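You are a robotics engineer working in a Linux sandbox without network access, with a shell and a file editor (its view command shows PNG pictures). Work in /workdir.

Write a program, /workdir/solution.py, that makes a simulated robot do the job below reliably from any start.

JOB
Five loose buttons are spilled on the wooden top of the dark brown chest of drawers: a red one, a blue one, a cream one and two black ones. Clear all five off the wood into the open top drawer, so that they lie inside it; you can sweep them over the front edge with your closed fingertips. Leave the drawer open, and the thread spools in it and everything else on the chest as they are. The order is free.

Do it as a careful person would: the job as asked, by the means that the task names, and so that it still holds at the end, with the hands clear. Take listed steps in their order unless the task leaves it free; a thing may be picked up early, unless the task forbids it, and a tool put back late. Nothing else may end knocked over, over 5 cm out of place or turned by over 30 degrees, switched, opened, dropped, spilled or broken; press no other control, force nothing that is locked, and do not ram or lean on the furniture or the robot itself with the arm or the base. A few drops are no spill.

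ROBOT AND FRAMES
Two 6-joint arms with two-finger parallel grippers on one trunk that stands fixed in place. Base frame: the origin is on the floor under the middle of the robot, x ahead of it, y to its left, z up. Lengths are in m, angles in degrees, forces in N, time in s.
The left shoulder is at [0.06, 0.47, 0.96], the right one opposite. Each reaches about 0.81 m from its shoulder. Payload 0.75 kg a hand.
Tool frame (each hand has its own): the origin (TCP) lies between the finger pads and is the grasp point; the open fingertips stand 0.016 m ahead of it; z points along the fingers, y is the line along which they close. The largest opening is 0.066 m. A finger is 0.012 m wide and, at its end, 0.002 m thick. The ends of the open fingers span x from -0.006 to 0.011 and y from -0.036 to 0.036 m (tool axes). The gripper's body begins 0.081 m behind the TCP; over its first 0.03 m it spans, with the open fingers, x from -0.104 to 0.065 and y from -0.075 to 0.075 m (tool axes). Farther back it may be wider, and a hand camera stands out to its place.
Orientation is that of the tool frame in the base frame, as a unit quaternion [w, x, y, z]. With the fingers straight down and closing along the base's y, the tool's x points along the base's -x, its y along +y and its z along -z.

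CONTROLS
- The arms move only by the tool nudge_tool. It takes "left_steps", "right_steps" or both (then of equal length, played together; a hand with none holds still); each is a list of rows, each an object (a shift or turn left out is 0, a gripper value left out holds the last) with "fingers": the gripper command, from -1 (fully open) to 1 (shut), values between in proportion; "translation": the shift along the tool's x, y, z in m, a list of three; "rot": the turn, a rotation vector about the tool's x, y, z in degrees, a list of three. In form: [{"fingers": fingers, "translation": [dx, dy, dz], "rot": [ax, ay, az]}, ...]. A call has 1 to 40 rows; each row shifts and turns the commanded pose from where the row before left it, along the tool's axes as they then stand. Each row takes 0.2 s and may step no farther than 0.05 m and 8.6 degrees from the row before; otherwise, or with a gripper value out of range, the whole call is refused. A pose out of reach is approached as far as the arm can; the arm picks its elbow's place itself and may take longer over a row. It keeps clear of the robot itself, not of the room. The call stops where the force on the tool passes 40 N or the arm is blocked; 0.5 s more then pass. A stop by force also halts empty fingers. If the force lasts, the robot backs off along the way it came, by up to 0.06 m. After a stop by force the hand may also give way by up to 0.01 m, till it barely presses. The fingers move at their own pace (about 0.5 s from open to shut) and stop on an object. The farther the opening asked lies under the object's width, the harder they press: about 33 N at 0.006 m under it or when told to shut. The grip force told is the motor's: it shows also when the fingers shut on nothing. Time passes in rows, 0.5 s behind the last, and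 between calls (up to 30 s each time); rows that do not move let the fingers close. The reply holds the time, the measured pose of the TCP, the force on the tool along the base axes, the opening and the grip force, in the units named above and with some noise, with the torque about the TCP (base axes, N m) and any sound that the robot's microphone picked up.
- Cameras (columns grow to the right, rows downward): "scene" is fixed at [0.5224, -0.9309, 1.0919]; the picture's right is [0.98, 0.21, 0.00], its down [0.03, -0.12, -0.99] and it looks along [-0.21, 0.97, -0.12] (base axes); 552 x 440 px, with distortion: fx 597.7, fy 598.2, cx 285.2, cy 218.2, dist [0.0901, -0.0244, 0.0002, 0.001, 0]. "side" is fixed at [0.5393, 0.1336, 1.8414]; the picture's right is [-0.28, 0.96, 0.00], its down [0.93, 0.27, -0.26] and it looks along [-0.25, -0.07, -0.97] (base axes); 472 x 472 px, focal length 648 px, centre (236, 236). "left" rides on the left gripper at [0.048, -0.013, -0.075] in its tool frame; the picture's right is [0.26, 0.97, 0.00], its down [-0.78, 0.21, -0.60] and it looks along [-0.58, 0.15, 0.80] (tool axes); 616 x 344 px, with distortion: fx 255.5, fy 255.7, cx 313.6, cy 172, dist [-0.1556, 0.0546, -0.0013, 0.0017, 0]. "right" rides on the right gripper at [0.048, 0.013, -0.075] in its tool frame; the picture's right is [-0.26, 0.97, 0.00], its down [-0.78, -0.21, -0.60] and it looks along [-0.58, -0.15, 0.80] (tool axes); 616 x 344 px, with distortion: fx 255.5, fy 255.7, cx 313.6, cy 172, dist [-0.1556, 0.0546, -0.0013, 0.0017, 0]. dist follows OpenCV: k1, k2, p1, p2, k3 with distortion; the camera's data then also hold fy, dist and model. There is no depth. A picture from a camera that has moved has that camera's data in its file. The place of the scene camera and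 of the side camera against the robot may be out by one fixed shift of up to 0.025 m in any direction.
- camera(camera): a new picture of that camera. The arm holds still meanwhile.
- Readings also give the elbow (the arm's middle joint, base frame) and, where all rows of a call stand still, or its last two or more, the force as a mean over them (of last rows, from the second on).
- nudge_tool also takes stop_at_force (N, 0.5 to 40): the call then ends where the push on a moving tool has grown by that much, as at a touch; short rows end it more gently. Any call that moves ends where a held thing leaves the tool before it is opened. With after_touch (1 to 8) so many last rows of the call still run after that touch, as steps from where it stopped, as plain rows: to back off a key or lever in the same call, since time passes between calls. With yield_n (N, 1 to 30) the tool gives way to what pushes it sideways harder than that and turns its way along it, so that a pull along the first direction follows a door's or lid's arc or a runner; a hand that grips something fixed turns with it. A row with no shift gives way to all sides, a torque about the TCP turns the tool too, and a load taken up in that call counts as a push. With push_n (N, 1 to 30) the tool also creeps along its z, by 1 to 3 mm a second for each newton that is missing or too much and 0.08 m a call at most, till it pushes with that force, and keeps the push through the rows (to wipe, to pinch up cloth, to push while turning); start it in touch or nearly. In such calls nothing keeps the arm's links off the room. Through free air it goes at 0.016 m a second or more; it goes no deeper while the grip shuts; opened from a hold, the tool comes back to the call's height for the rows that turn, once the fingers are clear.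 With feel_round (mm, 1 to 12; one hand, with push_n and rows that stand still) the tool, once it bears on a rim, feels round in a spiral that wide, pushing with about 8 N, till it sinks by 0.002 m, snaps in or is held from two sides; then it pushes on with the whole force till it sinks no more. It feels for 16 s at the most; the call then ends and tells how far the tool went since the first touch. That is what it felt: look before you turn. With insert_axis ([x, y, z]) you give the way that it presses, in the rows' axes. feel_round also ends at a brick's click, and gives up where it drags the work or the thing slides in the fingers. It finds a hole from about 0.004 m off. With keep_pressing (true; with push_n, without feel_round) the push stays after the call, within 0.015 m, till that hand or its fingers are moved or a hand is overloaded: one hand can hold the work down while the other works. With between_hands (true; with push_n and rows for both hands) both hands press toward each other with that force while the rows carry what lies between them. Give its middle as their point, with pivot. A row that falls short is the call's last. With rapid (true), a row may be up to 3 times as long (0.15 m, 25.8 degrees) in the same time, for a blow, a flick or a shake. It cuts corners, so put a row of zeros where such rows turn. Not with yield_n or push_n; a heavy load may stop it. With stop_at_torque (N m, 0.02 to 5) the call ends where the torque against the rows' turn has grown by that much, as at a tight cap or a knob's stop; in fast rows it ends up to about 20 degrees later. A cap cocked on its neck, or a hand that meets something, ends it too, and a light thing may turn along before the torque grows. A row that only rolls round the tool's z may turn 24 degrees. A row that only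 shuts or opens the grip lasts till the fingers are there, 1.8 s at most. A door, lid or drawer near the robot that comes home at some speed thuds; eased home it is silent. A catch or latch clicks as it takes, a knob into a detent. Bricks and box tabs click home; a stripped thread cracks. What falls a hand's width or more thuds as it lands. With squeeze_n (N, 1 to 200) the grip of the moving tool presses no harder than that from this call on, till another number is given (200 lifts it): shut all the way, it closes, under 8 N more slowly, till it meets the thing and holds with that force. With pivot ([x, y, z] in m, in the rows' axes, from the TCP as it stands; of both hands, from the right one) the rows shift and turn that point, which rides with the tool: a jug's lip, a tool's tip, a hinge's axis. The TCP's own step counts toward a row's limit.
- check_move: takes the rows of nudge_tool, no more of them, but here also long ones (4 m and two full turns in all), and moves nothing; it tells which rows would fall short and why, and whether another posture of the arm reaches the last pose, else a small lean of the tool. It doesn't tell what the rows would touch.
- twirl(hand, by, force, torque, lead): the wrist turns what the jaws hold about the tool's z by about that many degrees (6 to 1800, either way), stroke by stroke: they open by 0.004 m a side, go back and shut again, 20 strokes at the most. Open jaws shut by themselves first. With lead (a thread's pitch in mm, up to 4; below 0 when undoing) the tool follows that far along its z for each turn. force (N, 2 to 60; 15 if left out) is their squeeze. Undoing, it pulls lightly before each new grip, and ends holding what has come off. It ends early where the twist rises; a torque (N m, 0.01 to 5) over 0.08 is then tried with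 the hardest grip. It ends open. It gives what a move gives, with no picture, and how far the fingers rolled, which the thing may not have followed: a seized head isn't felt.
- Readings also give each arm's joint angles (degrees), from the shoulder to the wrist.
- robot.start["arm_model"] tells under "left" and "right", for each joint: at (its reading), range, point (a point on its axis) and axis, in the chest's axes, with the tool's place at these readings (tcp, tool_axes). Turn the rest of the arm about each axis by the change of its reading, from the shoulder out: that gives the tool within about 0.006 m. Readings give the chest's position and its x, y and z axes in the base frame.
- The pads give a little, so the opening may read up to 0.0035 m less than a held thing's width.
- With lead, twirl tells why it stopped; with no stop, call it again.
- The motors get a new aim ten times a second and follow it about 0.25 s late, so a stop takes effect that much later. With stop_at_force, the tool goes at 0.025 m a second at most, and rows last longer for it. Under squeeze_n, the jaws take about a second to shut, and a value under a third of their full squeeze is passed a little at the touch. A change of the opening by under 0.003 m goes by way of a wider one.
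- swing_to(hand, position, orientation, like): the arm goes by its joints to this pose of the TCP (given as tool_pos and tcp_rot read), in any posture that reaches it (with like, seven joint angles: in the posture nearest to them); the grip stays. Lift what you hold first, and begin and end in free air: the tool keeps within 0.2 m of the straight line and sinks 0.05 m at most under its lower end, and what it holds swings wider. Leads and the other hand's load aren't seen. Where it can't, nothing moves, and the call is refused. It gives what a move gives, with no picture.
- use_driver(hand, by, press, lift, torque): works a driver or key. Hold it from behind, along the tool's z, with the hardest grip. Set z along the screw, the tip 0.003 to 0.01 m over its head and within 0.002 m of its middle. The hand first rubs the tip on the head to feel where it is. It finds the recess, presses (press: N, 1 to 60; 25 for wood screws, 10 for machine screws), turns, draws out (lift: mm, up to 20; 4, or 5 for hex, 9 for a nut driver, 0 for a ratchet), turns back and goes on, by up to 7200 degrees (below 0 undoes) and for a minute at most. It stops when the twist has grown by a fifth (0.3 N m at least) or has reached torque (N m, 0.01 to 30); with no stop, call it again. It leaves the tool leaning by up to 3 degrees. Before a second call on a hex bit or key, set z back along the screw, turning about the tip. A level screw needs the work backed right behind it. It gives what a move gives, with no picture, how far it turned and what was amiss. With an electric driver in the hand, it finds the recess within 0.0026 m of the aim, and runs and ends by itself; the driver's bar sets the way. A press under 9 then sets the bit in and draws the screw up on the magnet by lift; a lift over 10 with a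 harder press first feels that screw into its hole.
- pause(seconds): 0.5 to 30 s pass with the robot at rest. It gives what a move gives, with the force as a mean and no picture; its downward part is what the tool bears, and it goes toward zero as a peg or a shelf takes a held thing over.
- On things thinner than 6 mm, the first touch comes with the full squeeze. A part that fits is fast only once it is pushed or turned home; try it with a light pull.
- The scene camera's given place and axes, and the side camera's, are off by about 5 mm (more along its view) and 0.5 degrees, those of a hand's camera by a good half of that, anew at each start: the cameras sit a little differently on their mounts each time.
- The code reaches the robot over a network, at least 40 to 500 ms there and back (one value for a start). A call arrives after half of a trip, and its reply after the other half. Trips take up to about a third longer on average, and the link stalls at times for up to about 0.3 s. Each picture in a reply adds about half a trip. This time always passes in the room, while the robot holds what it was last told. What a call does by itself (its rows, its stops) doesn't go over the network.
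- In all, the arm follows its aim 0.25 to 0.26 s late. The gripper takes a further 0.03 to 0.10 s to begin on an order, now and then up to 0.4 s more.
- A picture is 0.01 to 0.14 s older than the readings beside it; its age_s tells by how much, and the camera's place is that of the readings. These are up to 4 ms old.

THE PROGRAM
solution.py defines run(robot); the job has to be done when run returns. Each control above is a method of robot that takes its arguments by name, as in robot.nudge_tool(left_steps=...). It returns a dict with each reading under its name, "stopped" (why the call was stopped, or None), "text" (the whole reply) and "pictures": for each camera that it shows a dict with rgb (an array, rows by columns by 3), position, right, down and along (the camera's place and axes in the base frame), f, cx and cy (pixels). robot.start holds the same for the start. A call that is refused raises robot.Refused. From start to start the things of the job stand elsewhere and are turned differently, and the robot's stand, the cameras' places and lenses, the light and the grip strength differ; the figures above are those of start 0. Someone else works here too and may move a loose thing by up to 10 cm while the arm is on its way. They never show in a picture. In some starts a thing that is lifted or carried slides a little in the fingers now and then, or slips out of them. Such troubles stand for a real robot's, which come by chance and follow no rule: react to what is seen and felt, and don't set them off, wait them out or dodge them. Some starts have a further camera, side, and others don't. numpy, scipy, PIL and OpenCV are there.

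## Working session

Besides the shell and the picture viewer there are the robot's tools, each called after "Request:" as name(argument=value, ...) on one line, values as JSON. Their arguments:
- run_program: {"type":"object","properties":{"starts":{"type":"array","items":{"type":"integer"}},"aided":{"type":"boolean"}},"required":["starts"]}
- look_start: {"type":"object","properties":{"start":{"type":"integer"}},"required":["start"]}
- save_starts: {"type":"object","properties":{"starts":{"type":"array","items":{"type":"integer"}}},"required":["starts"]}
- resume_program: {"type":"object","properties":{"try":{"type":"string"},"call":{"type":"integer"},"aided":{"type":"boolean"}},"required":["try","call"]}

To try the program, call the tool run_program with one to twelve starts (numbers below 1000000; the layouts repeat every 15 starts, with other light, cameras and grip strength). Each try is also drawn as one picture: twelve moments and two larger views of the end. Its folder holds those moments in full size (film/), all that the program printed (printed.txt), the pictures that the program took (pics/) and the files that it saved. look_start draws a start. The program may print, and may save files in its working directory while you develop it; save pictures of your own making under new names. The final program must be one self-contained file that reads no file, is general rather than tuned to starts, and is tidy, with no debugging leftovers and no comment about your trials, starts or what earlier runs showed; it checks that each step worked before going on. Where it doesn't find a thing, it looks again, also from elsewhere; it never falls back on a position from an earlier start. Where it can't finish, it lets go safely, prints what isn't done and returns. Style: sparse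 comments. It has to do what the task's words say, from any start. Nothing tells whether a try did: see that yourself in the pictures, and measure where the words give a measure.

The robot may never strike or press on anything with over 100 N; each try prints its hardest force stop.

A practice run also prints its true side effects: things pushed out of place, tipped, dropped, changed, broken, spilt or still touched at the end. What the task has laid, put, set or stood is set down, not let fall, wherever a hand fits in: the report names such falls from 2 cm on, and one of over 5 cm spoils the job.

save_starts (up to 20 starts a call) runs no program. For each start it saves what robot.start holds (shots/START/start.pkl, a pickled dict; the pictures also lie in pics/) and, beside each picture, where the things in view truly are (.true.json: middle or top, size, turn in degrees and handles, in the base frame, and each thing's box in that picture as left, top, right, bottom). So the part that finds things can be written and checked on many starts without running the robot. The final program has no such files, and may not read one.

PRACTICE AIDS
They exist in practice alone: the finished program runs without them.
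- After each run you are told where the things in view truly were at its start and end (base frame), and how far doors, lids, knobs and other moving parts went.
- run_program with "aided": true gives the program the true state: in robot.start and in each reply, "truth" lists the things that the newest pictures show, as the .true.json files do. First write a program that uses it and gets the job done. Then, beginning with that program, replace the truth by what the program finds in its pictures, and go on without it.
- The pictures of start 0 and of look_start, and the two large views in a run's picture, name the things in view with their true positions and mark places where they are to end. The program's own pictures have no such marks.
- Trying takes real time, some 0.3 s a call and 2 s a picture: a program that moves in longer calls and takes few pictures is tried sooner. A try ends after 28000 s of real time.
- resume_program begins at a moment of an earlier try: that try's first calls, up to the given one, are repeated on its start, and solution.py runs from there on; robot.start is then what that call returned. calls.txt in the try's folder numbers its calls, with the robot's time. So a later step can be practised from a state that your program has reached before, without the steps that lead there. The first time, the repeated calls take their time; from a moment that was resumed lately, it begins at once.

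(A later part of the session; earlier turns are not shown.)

View /workdir/v.png

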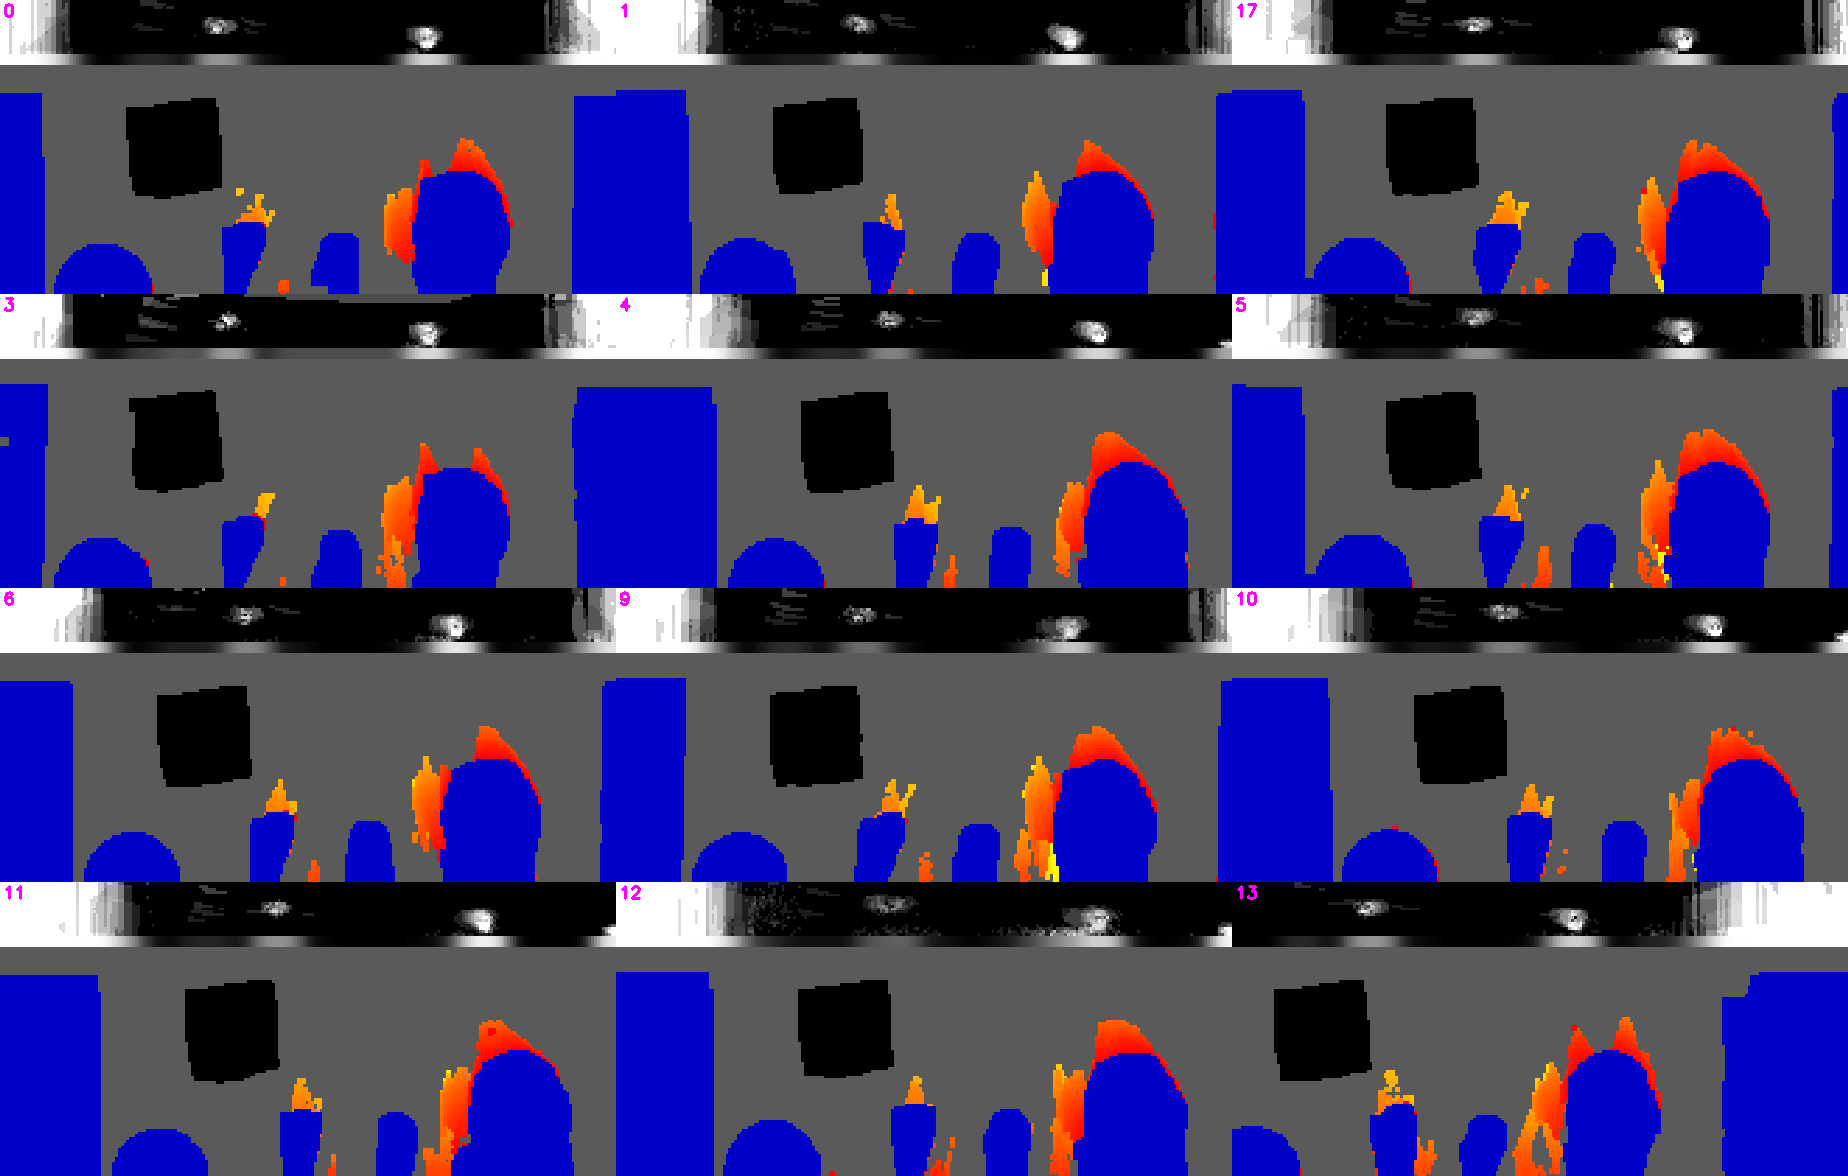

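Request:
run_program(starts=[1,3], aided=true)

```text
start 1: the program ran to its end; ended at 279 s after 214 calls; force stops 0; side effects: none; picture: runs/009_start1/film.png
truly, at the start (base frame, m): button middle [0.449, -0.022, 0.862], turned 164.0 degrees; top chest drawer inside top [0.427, 0.05, 0.643], turned -90.0 degrees; button middle [0.474, -0.058, 0.862], turned 13.0 degrees; button middle [0.517, 0.1, 0.862], turned 49.0 degrees; button middle [0.477, 0.0, 0.862], turned -109.0 degrees; button middle [0.478, 0.111, 0.862], turned 128.0 degrees; yellow rag middle [0.493, -0.192, 0.863], its own corners [[0.404, -0.12, 0.863], [0.422, -0.277, 0.863], [0.578, -0.262, 0.866], [0.561, -0.106, 0.863]], 100% lying open; kettle switch middle [0.523, 0.263, 0.898], turned to 0.0 degrees (shut 0.0, open 14.0); lid middle [0.65, -0.07, 0.974], turned -90.0 degrees; yerba jar middle [0.65, -0.07, 0.919], turned -90.0 degrees; kettle middle [0.62, 0.287, 0.974], turned -90.0 degrees; top chest drawer middle [0.364, 0.05, 0.691], slid to 0.18 (shut 0.0, open 0.343); kettle lid middle [0.621, 0.315, 1.075], turned to -0.0 degrees (shut 0.0, open 82.0); thread spool middle [0.367, -0.12, 0.665], turned -120.0 degrees; mug middle [0.68, 0.082, 0.907], turned -90.0 degrees; kettle base middle [0.62, 0.318, 0.871], turned -90.0 degrees
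truly, at the end (base frame, m): button middle [0.407, 0.014, 0.644], turned 162.0 degrees; top chest drawer inside top [0.427, 0.05, 0.643], turned -90.0 degrees; button middle [0.391, 0.019, 0.647], turned 161.0 degrees; button middle [0.372, 0.103, 0.644], turned 39.0 degrees; button middle [0.369, 0.04, 0.644], turned -55.0 degrees; button middle [0.388, 0.129, 0.644], turned 131.0 degrees; kettle lid middle [0.621, 0.315, 1.075], turned to -0.0 degrees (shut 0.0, open 82.0); kettle switch middle [0.523, 0.263, 0.898], turned to 0.0 degrees (shut 0.0, open 14.0); kettle middle [0.62, 0.287, 0.974], turned -90.0 degrees; yellow rag middle [0.493, -0.192, 0.863], its own corners [[0.404, -0.12, 0.863], [0.422, -0.277, 0.863], [0.578, -0.262, 0.866], [0.561, -0.106, 0.863]], 100% lying open
truly, parts that move: kettle switch turns from 0 (shut) to 14 (open) degrees: 0 at the start, 0 to 0 on the way, 0 at the end; top chest drawer slides from 0 (shut) to 343 (open) mm: 180 at the start, 180 to 180 on the way, 180 at the end; kettle lid turns from 0 (shut) to 82 (open) degrees: -0 at the start, -0 to -0 on the way, -0 at the end; desk lamp switch slides from 0 (shut) to 2 (open) mm: -0 at the start, -0 to -0 on the way, -0 at the end
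All five buttons are swept into the drawer.

start 3: the program ran to its end; ended at 396 s after 304 calls; force stops 0; side effects: none; picture: runs/009_start3/film.png
truly, at the start (base frame, m): button middle [0.562, -0.07, 0.862], turned 136.0 degrees; top chest drawer inside top [0.427, 0.0, 0.643], turned -90.0 degrees; button middle [0.526, -0.026, 0.862], turned -131.0 degrees; button middle [0.506, 0.078, 0.862], turned -61.0 degrees; button middle [0.408, 0.082, 0.862], turned 122.0 degrees; button middle [0.456, 0.176, 0.862], turned -34.0 degrees; kettle switch middle [0.523, 0.213, 0.898], turned to 0.0 degrees (shut 0.0, open 14.0); yellow rag middle [0.493, -0.242, 0.863], its own corners [[0.404, -0.17, 0.863], [0.422, -0.327, 0.863], [0.578, -0.312, 0.866], [0.561, -0.156, 0.863]], 100% lying open; kettle middle [0.62, 0.237, 0.974], turned -90.0 degrees; kettle lid middle [0.621, 0.265, 1.075], turned to -0.0 degrees (shut 0.0, open 82.0); kettle base middle [0.62, 0.268, 0.871], turned -90.0 degrees; lid middle [0.65, -0.12, 0.974], turned -90.0 degrees; yerba jar middle [0.65, -0.12, 0.919], turned -90.0 degrees; mug middle [0.68, 0.032, 0.907], turned -90.0 degrees; top chest drawer middle [0.364, 0.0, 0.691], slid to 0.18 (shut 0.0, open 0.343); thread spool middle [0.387, 0.21, 0.665], turned 95.0 degrees
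truly, at the end (base frame, m): button middle [0.38, 0.009, 0.654], turned 90.0 degrees; top chest drawer inside top [0.427, 0.0, 0.643], turned -90.0 degrees; button middle [0.59, -0.04, 0.644], turned -101.0 degrees; button middle [0.372, 0.07, 0.644], turned -41.0 degrees; button middle [0.265, 0.08, 0.644], turned 59.0 degrees; button middle [0.372, 0.096, 0.654], turned -164.0 degrees; yellow rag middle [0.493, -0.242, 0.863], its own corners [[0.404, -0.17, 0.863], [0.422, -0.327, 0.863], [0.578, -0.312, 0.866], [0.561, -0.156, 0.863]], 100% lying open; kettle lid middle [0.621, 0.265, 1.075], turned to -0.0 degrees (shut 0.0, open 82.0); kettle switch middle [0.523, 0.213, 0.898], turned to 0.0 degrees (shut 0.0, open 14.0)
truly, parts that move: kettle switch turns from 0 (shut) to 14 (open) degrees: 0 at the start, 0 to 0 on the way, 0 at the end; kettle lid turns from 0 (shut) to 82 (open) degrees: -0 at the start, -0 to -0 on the way, -0 at the end; top chest drawer slides from 0 (shut) to 343 (open) mm: 180 at the start, 180 to 180 on the way, 180 at the end; desk lamp switch slides from 0 (shut) to 2 (open) mm: -0 at the start, -0 to -0 on the way, -0 at the end
All five buttons are swept into the drawer.
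```

```bash
cd /workdir; cat runs/009_start3/log.txt | sed 's/  */ /g' | cut -c1-220
```

```text
SURVEY pic 16 z 859.2416855730048 edge [389. -7.4] [('black', '[407.3 82.1]', 0.89), ('black', '[456.6 181.2]', 0.82), ('cream', '[567.9 -68. ]', 0.7), ('blue', '[508.6 80.7]', 0.65), ('red', '[528.9 -24.3]', 0.64)] [('[
PUSH [430.3 82.1] -> [388.4 82.1] ('left', array([-90., 6., 90.]), np.float64(0.32), 58)
 sight pic 16 exp [407.3 82.1] got [408.3 80.5] tip [405.1 82.4 892.2] ('truth', '[408. 82. 862.]')
 down [430.6 81.6] aim [430.6 81.6 853. ] tip [430.8 82.3 859.7] offset [ 2.2 -1.9 -3.8]
 sight pic 17 exp [407.6 81.6] got [407.7 79.9] tip [430.8 82.3 859.7] ('truth', '[408. 82. 862.]')
 sight pic 18 exp [393.5 79.9] got None tip [395.6 86.6 897.1] ('truth', '[506. 78. 862.]')
 -> True black thud ['red', 'blue', 'cream', 'black']
DRAW [456.6 181.2] -> [409. 100.] ('left', array([-90., 6., 190.]), np.float64(0.02), 46)
 sight pic 19 exp [456.6 181.2] got [454.1 178.2] tip [454.4 178.3 904.8] ('truth', '[456. 176. 862.]')
 down [455.8 178.3] aim [455.8 178.3 858.3] tip [457.2 177. 863.5] offset [ 3.9 0.2 -0.5]
 sight pic 20 exp [455.8 180.3] got [459.3 176.1] tip [457.2 177. 863.5] ('truth', '[458. 175. 862.]')
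 sight pic 21 exp [436.7 142.2] got [436.7 142.2] tip [434.6 143.1 863.7] ('truth', '[436. 141. 862.]')
 sight pic 22 exp [415.8 100.8] got [416.2 100.8] tip [413.7 101.7 863.3] ('truth', '[416. 99. 862.]')
 -> True black thud ['red', 'blue', 'cream', 'black']
PUSH [439.2 100.8] -> [388.3 100.8] ('left', array([-90., 6., 90.]), np.float64(0.02), 51)
 sight pic 23 exp [416.2 100.8] got [417.6 100.8] tip [418.9 104.8 904.8] ('truth', '[416. 99. 862.]')
 down [440.6 100.8] aim [440.6 100.8 852.9] tip [441.5 102.9 859.7] offset [ 3.9 0.2 -3.6]
 sight pic 24 exp [417.6 100.8] got [417. 99.2] tip [441.5 102.9 859.7] ('truth', '[416. 99. 862.]')
 sight pic 25 exp [393.3 99.2] got None tip [398.6 106. 898.1] ('truth', '[372. 96. 654.]')
 -> True black thud ['red', 'blue', 'cream']
DRAW [508.6 80.7] -> [409. 70.] ('left', array([-90., 12., 170.]), np.float64(0.11), 42)
 sight pic 26 exp [508.6 80.7] got [506. 84.2] tip [500.1 81.9 902.6] ('truth', '[506. 78. 862.]')
 down [507.8 79.8] aim [507.8 79.8 856.8] tip [509.1 78.8 863.8] offset [ 5.8 -2.2 -0.5]
 sight pic 27 exp [507.8 81.8] got [510.9 78.8] tip [509.1 78.8 863.8] ('truth', '[508. 77. 862.]')
 sight pic 28 exp [456.2 79.8] got [457.5 79.8] tip [454.4 79.8 863.7] ('truth', '[455. 78. 862.]')
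 sight pic 29 exp [416.2 69.9] got [416.8 70. ] tip [413. 69.8 863.5] ('truth', '[415. 68. 862.]')
 -> True blue thud ['red', 'blue', 'cream']
PUSH [439.8 70. ] -> [388.5 70. ] ('left', array([-90., 6., 90.]), np.float64(0.02), 50)
 sight pic 30 exp [416.8 70. ] got [416.8 68.4] tip [416.8 73.7 904.5] ('truth', '[414. 69. 862.]')
 down [439.8 68.4] aim [439.8 68.4 854.7] tip [439.4 69.3 859.7] offset [ 5.8 -2.2 -3.7]
 sight pic 31 exp [416.8 68.4] got [415.8 67.7] tip [439.4 69.3 859.7] ('truth', '[414. 69. 862.]')
 sight pic 32 exp [393.5 67.7] got None tip [399.9 74.4 896.3] ('truth', '[372. 70. 644.]')
 -> True blue thud ['red', 'cream']
DRAW [528.9 -24.3] -> [409. 10.] ('left', array([-90., 30., 130.]), np.float64(0.58), 44)
 sight pic 33 exp [528.9 -24.3] got [532.9 -18.8] tip [517.4 -10. 900.2] ('truth', '[526. -26. 862.]')
 down [530. -24.5] aim [530. -24.5 858.7] tip [532.9 -26.3 865.6] offset [ 3. -6.1 -4.1]
 sight pic 34 exp [530.1 -22.6] got [532.1 -25.6] tip [532.9 -26.3 865.6] ('truth', '[528. -28. 862.]')
 sight pic 35 exp [482.8 -19.3] got [483.4 -19.5] tip [483.5 -20. 865.5] ('truth', '[479. -23. 862.]')
 sight pic 36 exp [446.2 -7. ] got [447.2 -6.5] tip [446.4 -7.5 865.3] ('truth', '[443. -10. 862.]')
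 sight pic 37 exp [412.9 12. ] got None tip [412.1 11. 861.6] ('truth', '[425. -2. 862.]')
 -> False red thud ['red', 'cream']
SURVEY pic 48 z 858.9992629644578 edge [387.6 -5.8] [('red', '[421.5 -3.9]', 0.74), ('cream', '[565.2 -66.9]', 0.72)] [('[-6.4 1.7 0.2]', '[ 3.2 -6.5 -3.8]'), ('[ 6.6 -3.7 2.6]', '[-1.6 3.4 2.5]')]
PUSH [444.5 -3.9] -> [387.6 -3.9] ('right', array([ 90., 18., 230.]), np.float64(0.19), 58)
 sight pic 48 exp [421.5 -3.9] got [426.7 -3.1] tip [413.9 -11.4 895.3] ('truth', '[425. -2. 862.]')
 down [446.1 -3.6] aim [446.1 -3.6 853.6] tip [445.9 -2.9 860.5] offset [-5.2 2.8 -4.1]
 sight pic 49 exp [423.1 -3.6] got [423.1 -9. ] tip [445.9 -2.9 860.5] ('truth', '[425. -2. 862.]')
 sight pic 50 exp [423.1 -9. ] got [421.8 -7.8] tip [414.5 -18.5 893.9] ('truth', '[425. -2. 862.]')
 down [444.8 -7.8] aim [444.8 -7.8 854.7] tip [445.7 -8.7 860.5] offset [-5.2 2.8 -4. ]
 sight pic 51 exp [421.8 -7.8] got [423.3 -9.2] tip [445.7 -8.7 860.5] ('truth', '[425. -2. 862.]')
 sight pic 52 exp [392.6 -9.2] got None tip [388.2 -21.6 892.4] ('truth', '[372. 70. 644.]')
 -> True red thud ['cream']
DRAW [565.2 -66.9] -> [409. 10.] ('right', array([120., 35., 190.]), np.float64(1.93), 27)
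 sight pic 53 exp [565.2 -66.9] got None tip [543.1 -70. 900.9] ('truth', '[590. -40. 644.]')
 -> False cream thud ['cream']
SURVEY pic 64 z 858.7793126865997 edge [385.7 -3.7] [('cream', '[483.7 -4.1]', 0.71)] [('[-6.3 2. 0.1]', '[ 3. -6.1 -4.5]'), ('[ 6.5 -3.9 2.8]', '[-3.2 2.5 -2.4]')]
DRAW [483.7 -4.1] -> [409. 10.] ('left', array([-90., 18., 130.]), np.float64(0.24), 58)
 sight pic 64 exp [483.7 -4.1] got [489.6 -4.6] tip [476.8 7.6 895.3] ('truth', '[489. -6. 862.]')
 down [485.5 -6.2] aim [485.5 -6.2 858.3] tip [487.1 -6.5 864.2] offset [-1.2 -5.8 -3.2]
 sight pic 65 exp [485.5 -4.3] got [488.5 -8.3] tip [487.1 -6.5 864.2] ('truth', '[491. -8. 862.]')
 sight pic 66 exp [451.5 4.5] got None tip [450.1 6.3 861.1] ('truth', '[486. -8. 862.]')
 -> False cream thud ['cream']
SURVEY pic 77 z 858.6795757903473 edge [384.5 -4. ] [('cream', '[479.6 -5.2]', 0.76)] [('[-6.4 1.9 0.2]', '[ 0.1 -5.8 -3.4]'), ('[ 6.3 -3.9 2.7]', '[-3.1 2.5 -1.8]')]
DRAW [479.6 -5.2] -> [409. 10.] ('right', array([ 90., 24., 230.]), np.float64(0.34), 51)
 sight pic 77 exp [479.6 -5.2] got [486.7 -11.6] tip [468.1 -18.6 895.4] ('truth', '[486. -8. 862.]')
 down [481.7 -5.2] aim [481.7 -5.2 856.5] tip [484.5 -2.9 864.6] offset [-8. 6.9 -3.8]
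 sight pic 78 exp [481.8 -7.1] got [481.9 -7.6] tip [484.5 -2.9 864.6] ('truth', '[488. -6. 862.]')
 sight pic 79 exp [449.3 -1.6] got [449.5 -2.1] tip [451.9 3.1 864.1] ('truth', '[456. 1. 862.]')
 sight pic 80 exp [412.7 4.3] got [413.3 4.1] tip [415. 9.5 863.7] ('truth', '[420. 7. 862.]')
 -> True cream thud ['cream']
PUSH [436.3 4.1] -> [384.4 4.1] ('right', array([ 90., 18., 230.]), np.float64(0.22), 58)
 sight pic 81 exp [413.3 4.1] got [414.6 7.9] tip [409.7 -1.7 907.2] ('truth', '[419. 7. 862.]')
 down [437.6 7.9] aim [437.6 7.9 852.8] tip [438.6 6.5 860.1] offset [-8. 6.9 -4. ]
 sight pic 82 exp [414.6 7.9] got [414.8 4.9] tip [438.6 6.5 860.1] ('truth', '[419. 7. 862.]')
 sight pic 83 exp [389.4 4.9] got None tip [383.5 -9.6 891.1] ('truth', '[380. 9. 654.]')
 -> True cream thud []
SURVEY pic 94 z 858.4801794161417 edge [382.9 -2.2] [] [('[-6.3 1.9 0.4]', '[-0.3 -5.8 -3.6]'), ('[ 6.4 -4.1 2.7]', '[-6.1 6.9 -3. ]')]
```

View /workdir/runs/009_start3/film.png

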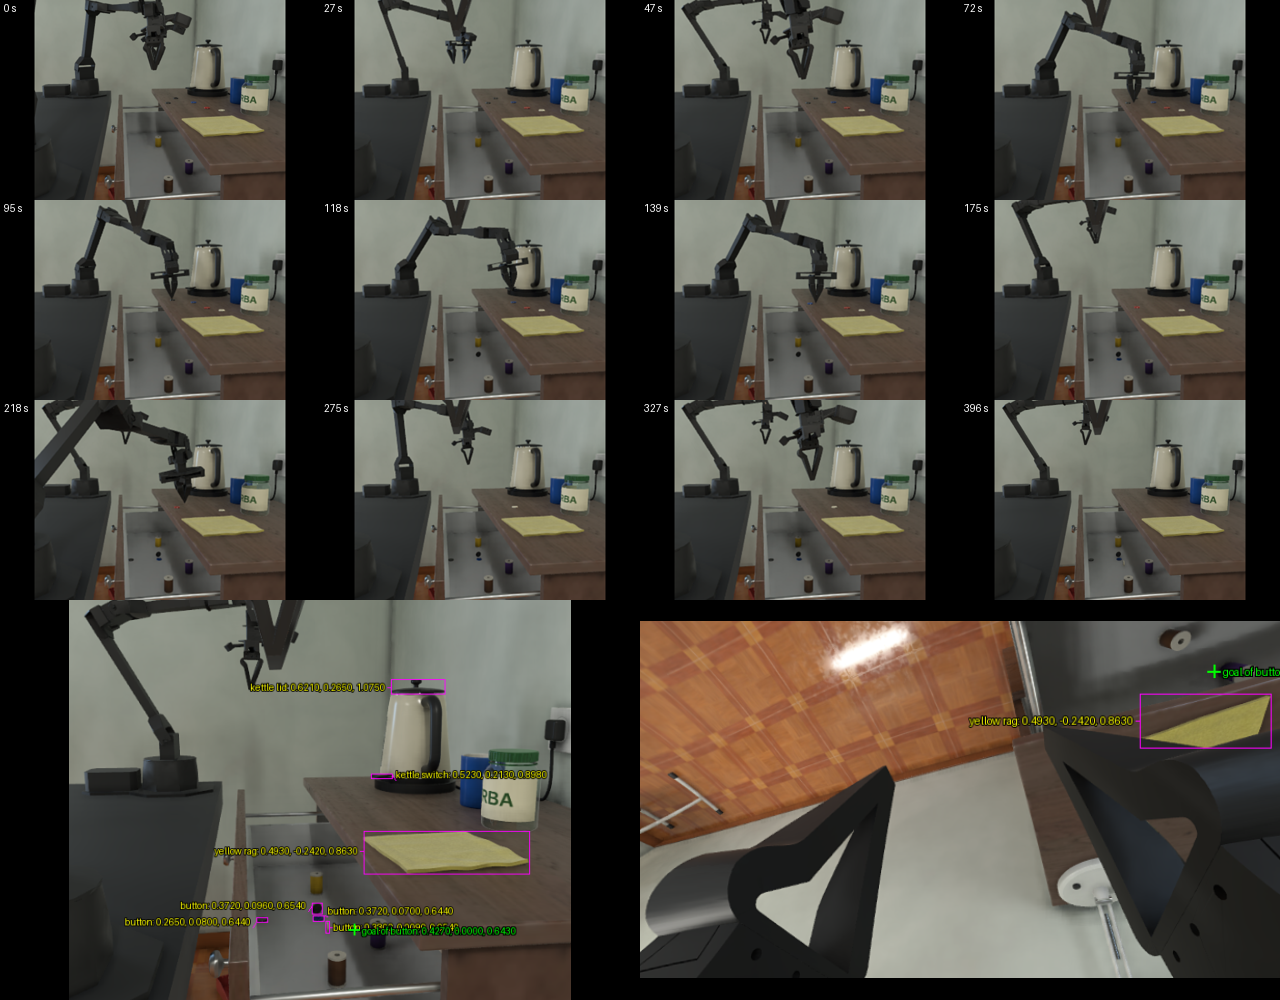

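```bash
cd /workdir; ls; ls runs; cat build.sh; cat src/a_motion.py src/b_view.py
```

```text
__pycache__
build.sh
dev.py
e1.py
e2.py
e3.py
e4.py
e5.py
e6.py
e7.py
f1.py
f2.py
f3.py
f4.py
f5.py
f6.py
f7.py
f8.py
f9.py
head.py
m_left.png
m_right.png
m_scene.png
m_side.png
mont.py
off.py
pics
runs
shots
sil.pkl
solution.py
src
start0
sum.py
sv.py
v.png
vp.py
002_start0
003_start0
005_start1
005_start11
005_start8
006_start0
006_start1
006_start10
006_start11
006_start12
006_start13
006_start17
006_start3
006_start4
006_start5
006_start6
006_start9
007_start1
007_start3
008_start1
009_start1
009_start3
#!/bin/sh
cd /workdir
if [ "$1" = final ]; then cat src/[a-y]_*.py > solution.py; else cat src/[a-z]_*.py > solution.py; fi
python3 -m py_compile solution.py
"""Sweeps five buttons off the top of the chest into its open drawer with the closed fingertips."""
import cv2
import numpy as np
from scipy import ndimage as ndi
from scipy.optimize import least_squares
from scipy.sparse import coo_matrix
from scipy.sparse.csgraph import dijkstra
from scipy.spatial.transform import Rotation as Rot

UP = np.array([0.0, 0.0, 1.0])
DOWN = np.diag([-1.0, 1.0, -1.0])
TIP = np.array([0.005, 0.0, 0.016])        # middle of the closed fingers' end, tool frame
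PLAY = np.radians([0.25, 0.95, 0.5, 0.25, 0.3, 0.25])   # how far friction holds each joint back
LOWEST = np.radians([-120, -60, 22, -80, 20, -166])
HIGHEST = np.radians([120, 74, 155, 80, 121, 166])
OPEN, SHUT = -1, 1
RADIUS, THICK = 0.011, 0.004               # a button
TABLE, SLAB, SPOOL_DEPTH = 0.86, 0.022, 0.175   # about: the top's height, its thickness, the spools below it
CELL = 0.005
BRINK = 0.022                              # a button is drawn to this far from the edge, then pushed over
BEHIND = 0.023                             # where the fingertips come down for that push
LOOK = 0.04                                # how far they stand off to see a button
COLOURS = ["red", "blue", "cream", "black", "black"]
# a finger's wedge and root as sections: distance from its end, least and greatest x, thickness
FINGER = ([(0.0, -0.0043, 0.0043, 0.0022), (0.06, -0.016, 0.016, 0.03)],
          [(0.05, -0.014, 0.01, 0.028), (0.066, -0.018, 0.025, 0.034), (0.1, -0.032, -0.017, 0.045)])


class Trouble(Exception):
    pass


# ---------------------------------------------------------------- arms

def turn(axis, angle):
    c, s = np.cos(angle), np.sin(angle)
    i, j = (axis + 1) % 3, (axis + 2) % 3
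    m = np.zeros(np.shape(angle) + (3, 3))
    m[..., axis, axis] = 1
    m[..., i, i], m[..., i, j], m[..., j, i], m[..., j, j] = c, -s, s, c
    return m


def slanted(yaw, lean, toward):
    """Axes of a hand that points down, turned by yaw, with its wrist leaning toward a bearing (degrees)."""
    yaw, lean, toward = np.radians([yaw, lean, toward])
    return turn(2, toward) @ turn(1, lean) @ turn(2, yaw - toward) @ DOWN


class Arm:
    """One arm. Places are those of the fingertip; joints are counted from the stretched-out arm."""

    def __init__(self, robot, side):
        self.robot, self.side = robot, side
        self.sign = 1 if side == "left" else -1
        model = robot.start["arm_model"][side]
        shoulder, elbow, wrist = np.array(model["point"])[[1, 3, 5]]
        self.shoulder = shoulder + robot.start["chest position"]
        self.links = np.linalg.norm([elbow - shoulder, wrist - elbow, model["tcp"] - wrist], axis=1)
        self.fingers = OPEN
        self.heard = ""
        self.twist, self.offset = np.zeros(3), np.zeros(3)
        self.outline_fits = {}
        self.read(robot.start)
        self.take_up()

    def fk(self, q):
        upper = turn(2, q[..., 0]) @ turn(1, q[..., 1])
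        fore = upper @ turn(1, q[..., 2])
        tool = fore @ turn(2, q[..., 3]) @ turn(1, q[..., 4]) @ turn(2, q[..., 5])
        reach = np.stack([upper[..., 2], fore[..., 2], tool[..., 2]], -1) @ self.links
        return self.shoulder + reach + tool @ TIP, tool

    def ik(self, tip, axes):
        a, b, c = self.links
        w = tip - axes @ (TIP + c * UP) - self.shoulder
        base = np.arctan2(w[..., 1], w[..., 0])
        elbow = np.arccos(np.clip(((w * w).sum(-1) - a * a - b * b) / (2 * a * b), -1, 1))
        lift = (np.arctan2(np.hypot(w[..., 0], w[..., 1]), w[..., 2])
                - np.arctan2(b * np.sin(elbow), a + b * np.cos(elbow)))
        m = np.swapaxes(turn(2, base) @ turn(1, lift + elbow), -1, -2) @ axes
        return np.stack([base, lift, elbow, np.arctan2(m[..., 1, 2], m[..., 0, 2]),
                         np.arccos(np.clip(m[..., 2, 2], -1, 1)), np.arctan2(m[..., 2, 1], -m[..., 2, 0])], -1)

    def read(self, reply):
        w, x, y, z = reply[self.side + "_tcp_rot"]
        self.axes = Rot.from_quat([x, y, z, w]).as_matrix()
        self.tip = reply[self.side + "_tool_pos"] + self.axes @ TIP
        self.q = self.ik(self.tip, self.axes)
        self.width = reply[self.side + "_gripper_width"]
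        self.heard += str(reply.get("heard", ""))

    def take_up(self):
        self.aim, self.drive, self.bias = self.q.copy(), np.zeros(6), np.zeros(6)

    def skew(self, q, twist=None):
        """Rotation from the hand's axes as read to its true axes; it rides with the wrist."""
        vectors = self.fk(q)[1] @ turn(2, -q[..., 5]) @ (self.twist if twist is None else twist)
        return Rot.from_rotvec(vectors.reshape(-1, 3)).as_matrix().reshape(vectors.shape + (3,))

    def solve(self, tip, axes):
        """The joint angles that truly give this pose."""
        tip = np.asarray(tip) - self.offset
        return self.ik(tip, np.swapaxes(self.skew(self.ik(tip, axes)), -1, -2) @ axes)

    def pose(self):
        return self.tip + self.offset, self.skew(self.q) @ self.axes

    def follow(self, path, free=True, rest=1, start=None):
        """Runs through the joint angles of path, one row each, with the joints' friction fed forward."""
        last = self.q if start is None else start
        for first in range(0, len(path), 16):
            rows = []
            for q in path[first:first + 16]:
                self.drive = np.clip(self.drive + (q - last) / np.radians(0.1), -1, 1)
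                rows += self.rows_to(q + PLAY * self.drive - self.bias)
                last = q
            rows += [{"fingers": self.fingers}] * rest
            reply = self.robot.nudge_tool(**{self.side + "_steps": rows})
            self.read(reply)
            short = [k for k in reply if "out of reach" in k]
            if reply["stopped"] or short:
                self.take_up()
                raise Trouble(f"{self.side} arm halted: {reply['stopped'] or reply[short[0]]}")
        if free:
            self.bias = self.q - self.aim + PLAY * self.drive

    def rows_to(self, aim):
        (p0, r0), (p1, r1) = self.fk(self.aim), self.fk(aim)
        shift = (p1 - r1 @ TIP) - (p0 - r0 @ TIP)
        rot = Rot.from_matrix(r0.T @ r1).as_rotvec()
        n = int(max(np.linalg.norm(shift) / 0.048, np.degrees(np.linalg.norm(rot)) / 8.4)) + 1
        self.aim = aim
        return [{"fingers": self.fingers, "rot": np.degrees(rot / n).tolist(),
                 "translation": ((r0 @ Rot.from_rotvec(rot * k / n).as_matrix()).T @ shift / n).tolist()}
                for k in range(n)]

    def go(self, *goals, step=0.025):
        """Takes the fingertip along straight lines to the poses that these joint angles give."""
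        path = [self.q]
        for goal in goals:
            last, (a, b) = path[-1], self.fk(np.array([path[-1], goal]))[0]
            n = int(max(np.linalg.norm(b - a) / step, np.degrees(abs(goal - last).max()) / 6.5)) + 1
            s = np.arange(1, n + 1)[:, None] / n
            path += list(self.ik(a + s * (b - a), self.fk(last + s * (goal - last))[1]))
        self.follow(path[1:])

    def grip(self, fingers):
        if fingers != self.fingers:
            self.fingers = fingers
            self.read(self.robot.nudge_tool(**{self.side + "_steps": [{"fingers": fingers}] * 4}))

    def park(self):
        home = self.shoulder + [0.2, 0.0, 0.12]
        if np.linalg.norm(self.tip - home) > 0.03:
            self.go(self.ik(home, DOWN))

    def shot(self):
        return self.robot.camera(camera=self.side)["pictures"][self.side]


def in_range(q):
    return ((q > LOWEST) & (q < HIGHEST)).all(-1)


# ---------------------------------------------------------------- pictures

def mesh(low, high, step):
    return np.stack(np.meshgrid(*[np.arange(a, b, step) for a, b in zip(low, high)], indexing="ij"), -1)


def at_height(xy, z):
    return np.concatenate([xy, np.full(np.shape(xy)[:-1] + (1,), z)], -1)


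class View:
    """A picture of a hand camera. Colours are log ratios, measured against the grey fingers and the wood."""

    def __init__(self, arm):
        pic = arm.shot()
        self.arm, self.q, self.tip = arm, arm.q, arm.tip
        self.lens = np.array([[pic["f"], 0, pic["cx"]], [0, pic.get("fy", pic["f"]), pic["cy"]], [0, 0, 1.0]])
        self.dist = np.array(pic.get("dist", np.zeros(5)), float)
        self.mount = np.array(pic["position"]) - arm.tip, np.array([pic["right"], pic["down"], pic["along"]]).T
        self.place(np.eye(3), np.zeros(3))
        r, g, b = np.log(cv2.GaussianBlur(pic["rgb"].astype(np.float32), (0, 0), 0.8) + 6).transpose(2, 0, 1)
        outline, ends = self.fingers(r.shape)
        grey = (outline > 0) & (g <= np.percentile(g[outline > 0], 70))
        self.red = r - g - np.median((r - g)[grey])
        brown = (abs(self.red - 0.2) < 0.05) & (outline == 0)
        if brown.sum() < 500:
            brown = outline == 0
        self.yellow, self.light = g - b - np.median((g - b)[brown]), g - np.median(g[brown])
        self.wood = (self.red > 0.11) & (self.red < 0.4) & (self.light < 0.6)
        self.fit_fingers(outline, ends)
        self.wood &= self.seen
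        self.place(arm.skew(arm.q), arm.offset)

    def place(self, skew, shift):
        self.position, self.axes = self.tip + shift + skew @ self.mount[0], skew @ self.mount[1]

    def project(self, points):
        p = (points - self.position) @ self.axes
        depth = np.maximum(p[..., 2], 1e-3)
        x, y = p[..., 0] / depth, p[..., 1] / depth
        k1, k2, p1, p2, k3 = self.dist
        r = x * x + y * y
        gain = 1 + r * (k1 + r * (k2 + r * k3))
        return np.stack([self.lens[0, 2] + self.lens[0, 0] * (x * gain + 2 * p1 * x * y + p2 * (r + 2 * x * x)),
                         self.lens[1, 2] + self.lens[1, 1] * (y * gain + 2 * p2 * x * y + p1 * (r + 2 * y * y))], -1)

    def rays(self, points):
        return (np.reshape(points, (-1, 3)) - self.position) @ self.axes

    def cast(self, rays, z):
        d = rays @ self.axes.T
        return self.position + d * ((z - self.position[2]) / d[..., 2])[..., None]

    def sample(self, points, *images):
        """The images' values where a sheet of points shows, 0 outside the picture."""
        pixels = np.clip(self.project(points), -1e4, 1e4).astype(np.float32)
        return np.array([cv2.remap(image.astype(np.float32), pixels, None, cv2.INTER_LINEAR) for image in images])

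    def layers(self, points):
        return self.sample(points, self.seen, self.wood, *[self.seen * c for c in (self.red, self.yellow, self.light)])

    def fingers(self, shape):
        outline, ends = np.zeros(shape, np.uint8), np.zeros(shape, np.uint8)
        for sign in (-1, 1):
            for part in FINGER:
                points = np.array([[x, sign * (self.arm.width / 2 + y), -h] for h, back, front, thick in part
                                   for x in (back, front) for y in (0, thick)])
                pixels = self.project(self.tip + points @ self.arm.axes.T)
                cv2.fillConvexPoly(outline, cv2.convexHull(np.round(pixels * 8).astype(np.int32)), 1, shift=3)
            end = self.project(self.tip + sign * self.arm.width / 2 * self.arm.axes[:, 1])
            cv2.circle(ends, end.astype(int).tolist(), 70, 1, -1)
        return outline, ends

    def fit_fingers(self, outline, ends):
        """The camera sits a little off on its mount: where the fingers' outline falls shows how."""
        reach, disc = 24, cv2.getStructuringElement(cv2.MORPH_ELLIPSE, (9, 9))
        rim = (cv2.dilate(outline, disc).astype(np.float32) + cv2.erode(outline, disc) - 2 * outline) * ends
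        rim -= (rim != 0) * rim[rim != 0].mean()
        behind = np.pad((self.wood | (self.light > 0.15)).astype(np.float32), reach, "edge")
        grip, fits = self.arm.fingers, self.arm.outline_fits
        fits[grip] = fits.get(grip, 0) + cv2.matchTemplate(behind, rim, cv2.TM_CCORR)
        self.slip = np.array(cv2.minMaxLoc(fits[grip])[3]) - reach
        outline = ndi.shift(outline, self.slip[::-1], order=0, mode="nearest")
        self.seen = ndi.distance_transform_edt(outline == 0) > np.where(ends, 3 if grip == SHUT else 6, 10)
        place, axes = self.mount
        self.mount = place + axes[:, :2] @ self.slip * (place @ axes[:, 2]) / self.lens[0, 0], axes

    def edge_rays(self, table):
        """Rays to the line where the grey of the drawer meets the wood of the top."""
        plane = at_height(mesh((0.2, -0.6), (0.6, 0.6), 0.001)[:, ::10], table)
        grey = self.seen & (abs(self.red) < 0.1) & (abs(self.yellow) < 0.3)
        behind, before = ndi.uniform_filter1d(self.sample(plane, self.wood, grey), 24, 1)
        step = np.minimum(behind[24:], before[:-24])
        column = np.nonzero(step.max(0) > 0.85)[0]
        if len(column) < 8:
            return self.rays([])
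        points = plane[step.argmax(0)[column] + 12, column]
        fits = [points[:, 0] - slope * points[:, 1] for slope in np.arange(-0.25, 0.25, 0.01)]
        inside = max((abs(x - np.median(x)) < 0.003 for x in fits), key=np.sum)
        return self.rays([p.mean(0) for p in np.array_split(points[inside], 4)] if inside.sum() >= 8 else [])


class Button:
    def __init__(self, at, colour, score):
        self.at, self.colour, self.score = at, colour, score
        self.surveyed = True


def find_buttons(grid, layers, least_shown, least_framed):
    """Discs of a button's size with wood around them, in layers sampled on a grid of 1 mm."""
    seen, wood, red, yellow, light = layers
    r = np.hypot(*np.mgrid[-20:21, -20:21]) / 1000 - RADIUS

    def mean(image, inner, outer):
        band = ((r > inner) & (r <= outer)).astype(np.float32)
        return cv2.filter2D(image, -1, band / band.sum(), borderType=cv2.BORDER_CONSTANT)

    def wooden(inner, outer):
        return mean(wood, inner, outer) / (mean(seen, inner, outer) + 1e-6)

    shown = np.minimum(mean(seen, -1, 0), mean(seen, 0.003, 0.009))
    score = (1 - wooden(-1, 0)) * wooden(0, 0.007) * (shown > least_shown)
    peaks = (score > 0.45) & (score == ndi.maximum_filter(score, 19))
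    peaks &= (wooden(-1, -0.003) < 0.2) & (wooden(0.003, 0.009) > least_framed)
    found = []
    for i, j in np.argwhere(peaks):
        near = np.s_[max(i - 9, 0):i + 10, max(j - 9, 0):j + 10]
        core = (np.linalg.norm(grid[near] - grid[i, j], axis=-1) < 0.009) & (seen[near] > 0.9)
        if not core.any() or any(np.linalg.norm(grid[i, j] - b.at) < RADIUS for b in found):
            continue
        reddish, yellowish, bright = [np.median(c[near][core]) for c in (red, yellow, light)]
        if yellowish < 0.3 or reddish > 0.4:
            colour = "red" if reddish > 0.4 else "cream" if bright > 0.5 else "blue" if yellowish < -0.42 else "black"
            weight = np.maximum(score[near] - score[i, j] + 0.04, 0)[..., None]
            found.append(Button((grid[near] * weight).sum((0, 1)) / weight.sum(), colour, score[i, j]))
    return sorted(found, key=lambda b: -b.score)
```

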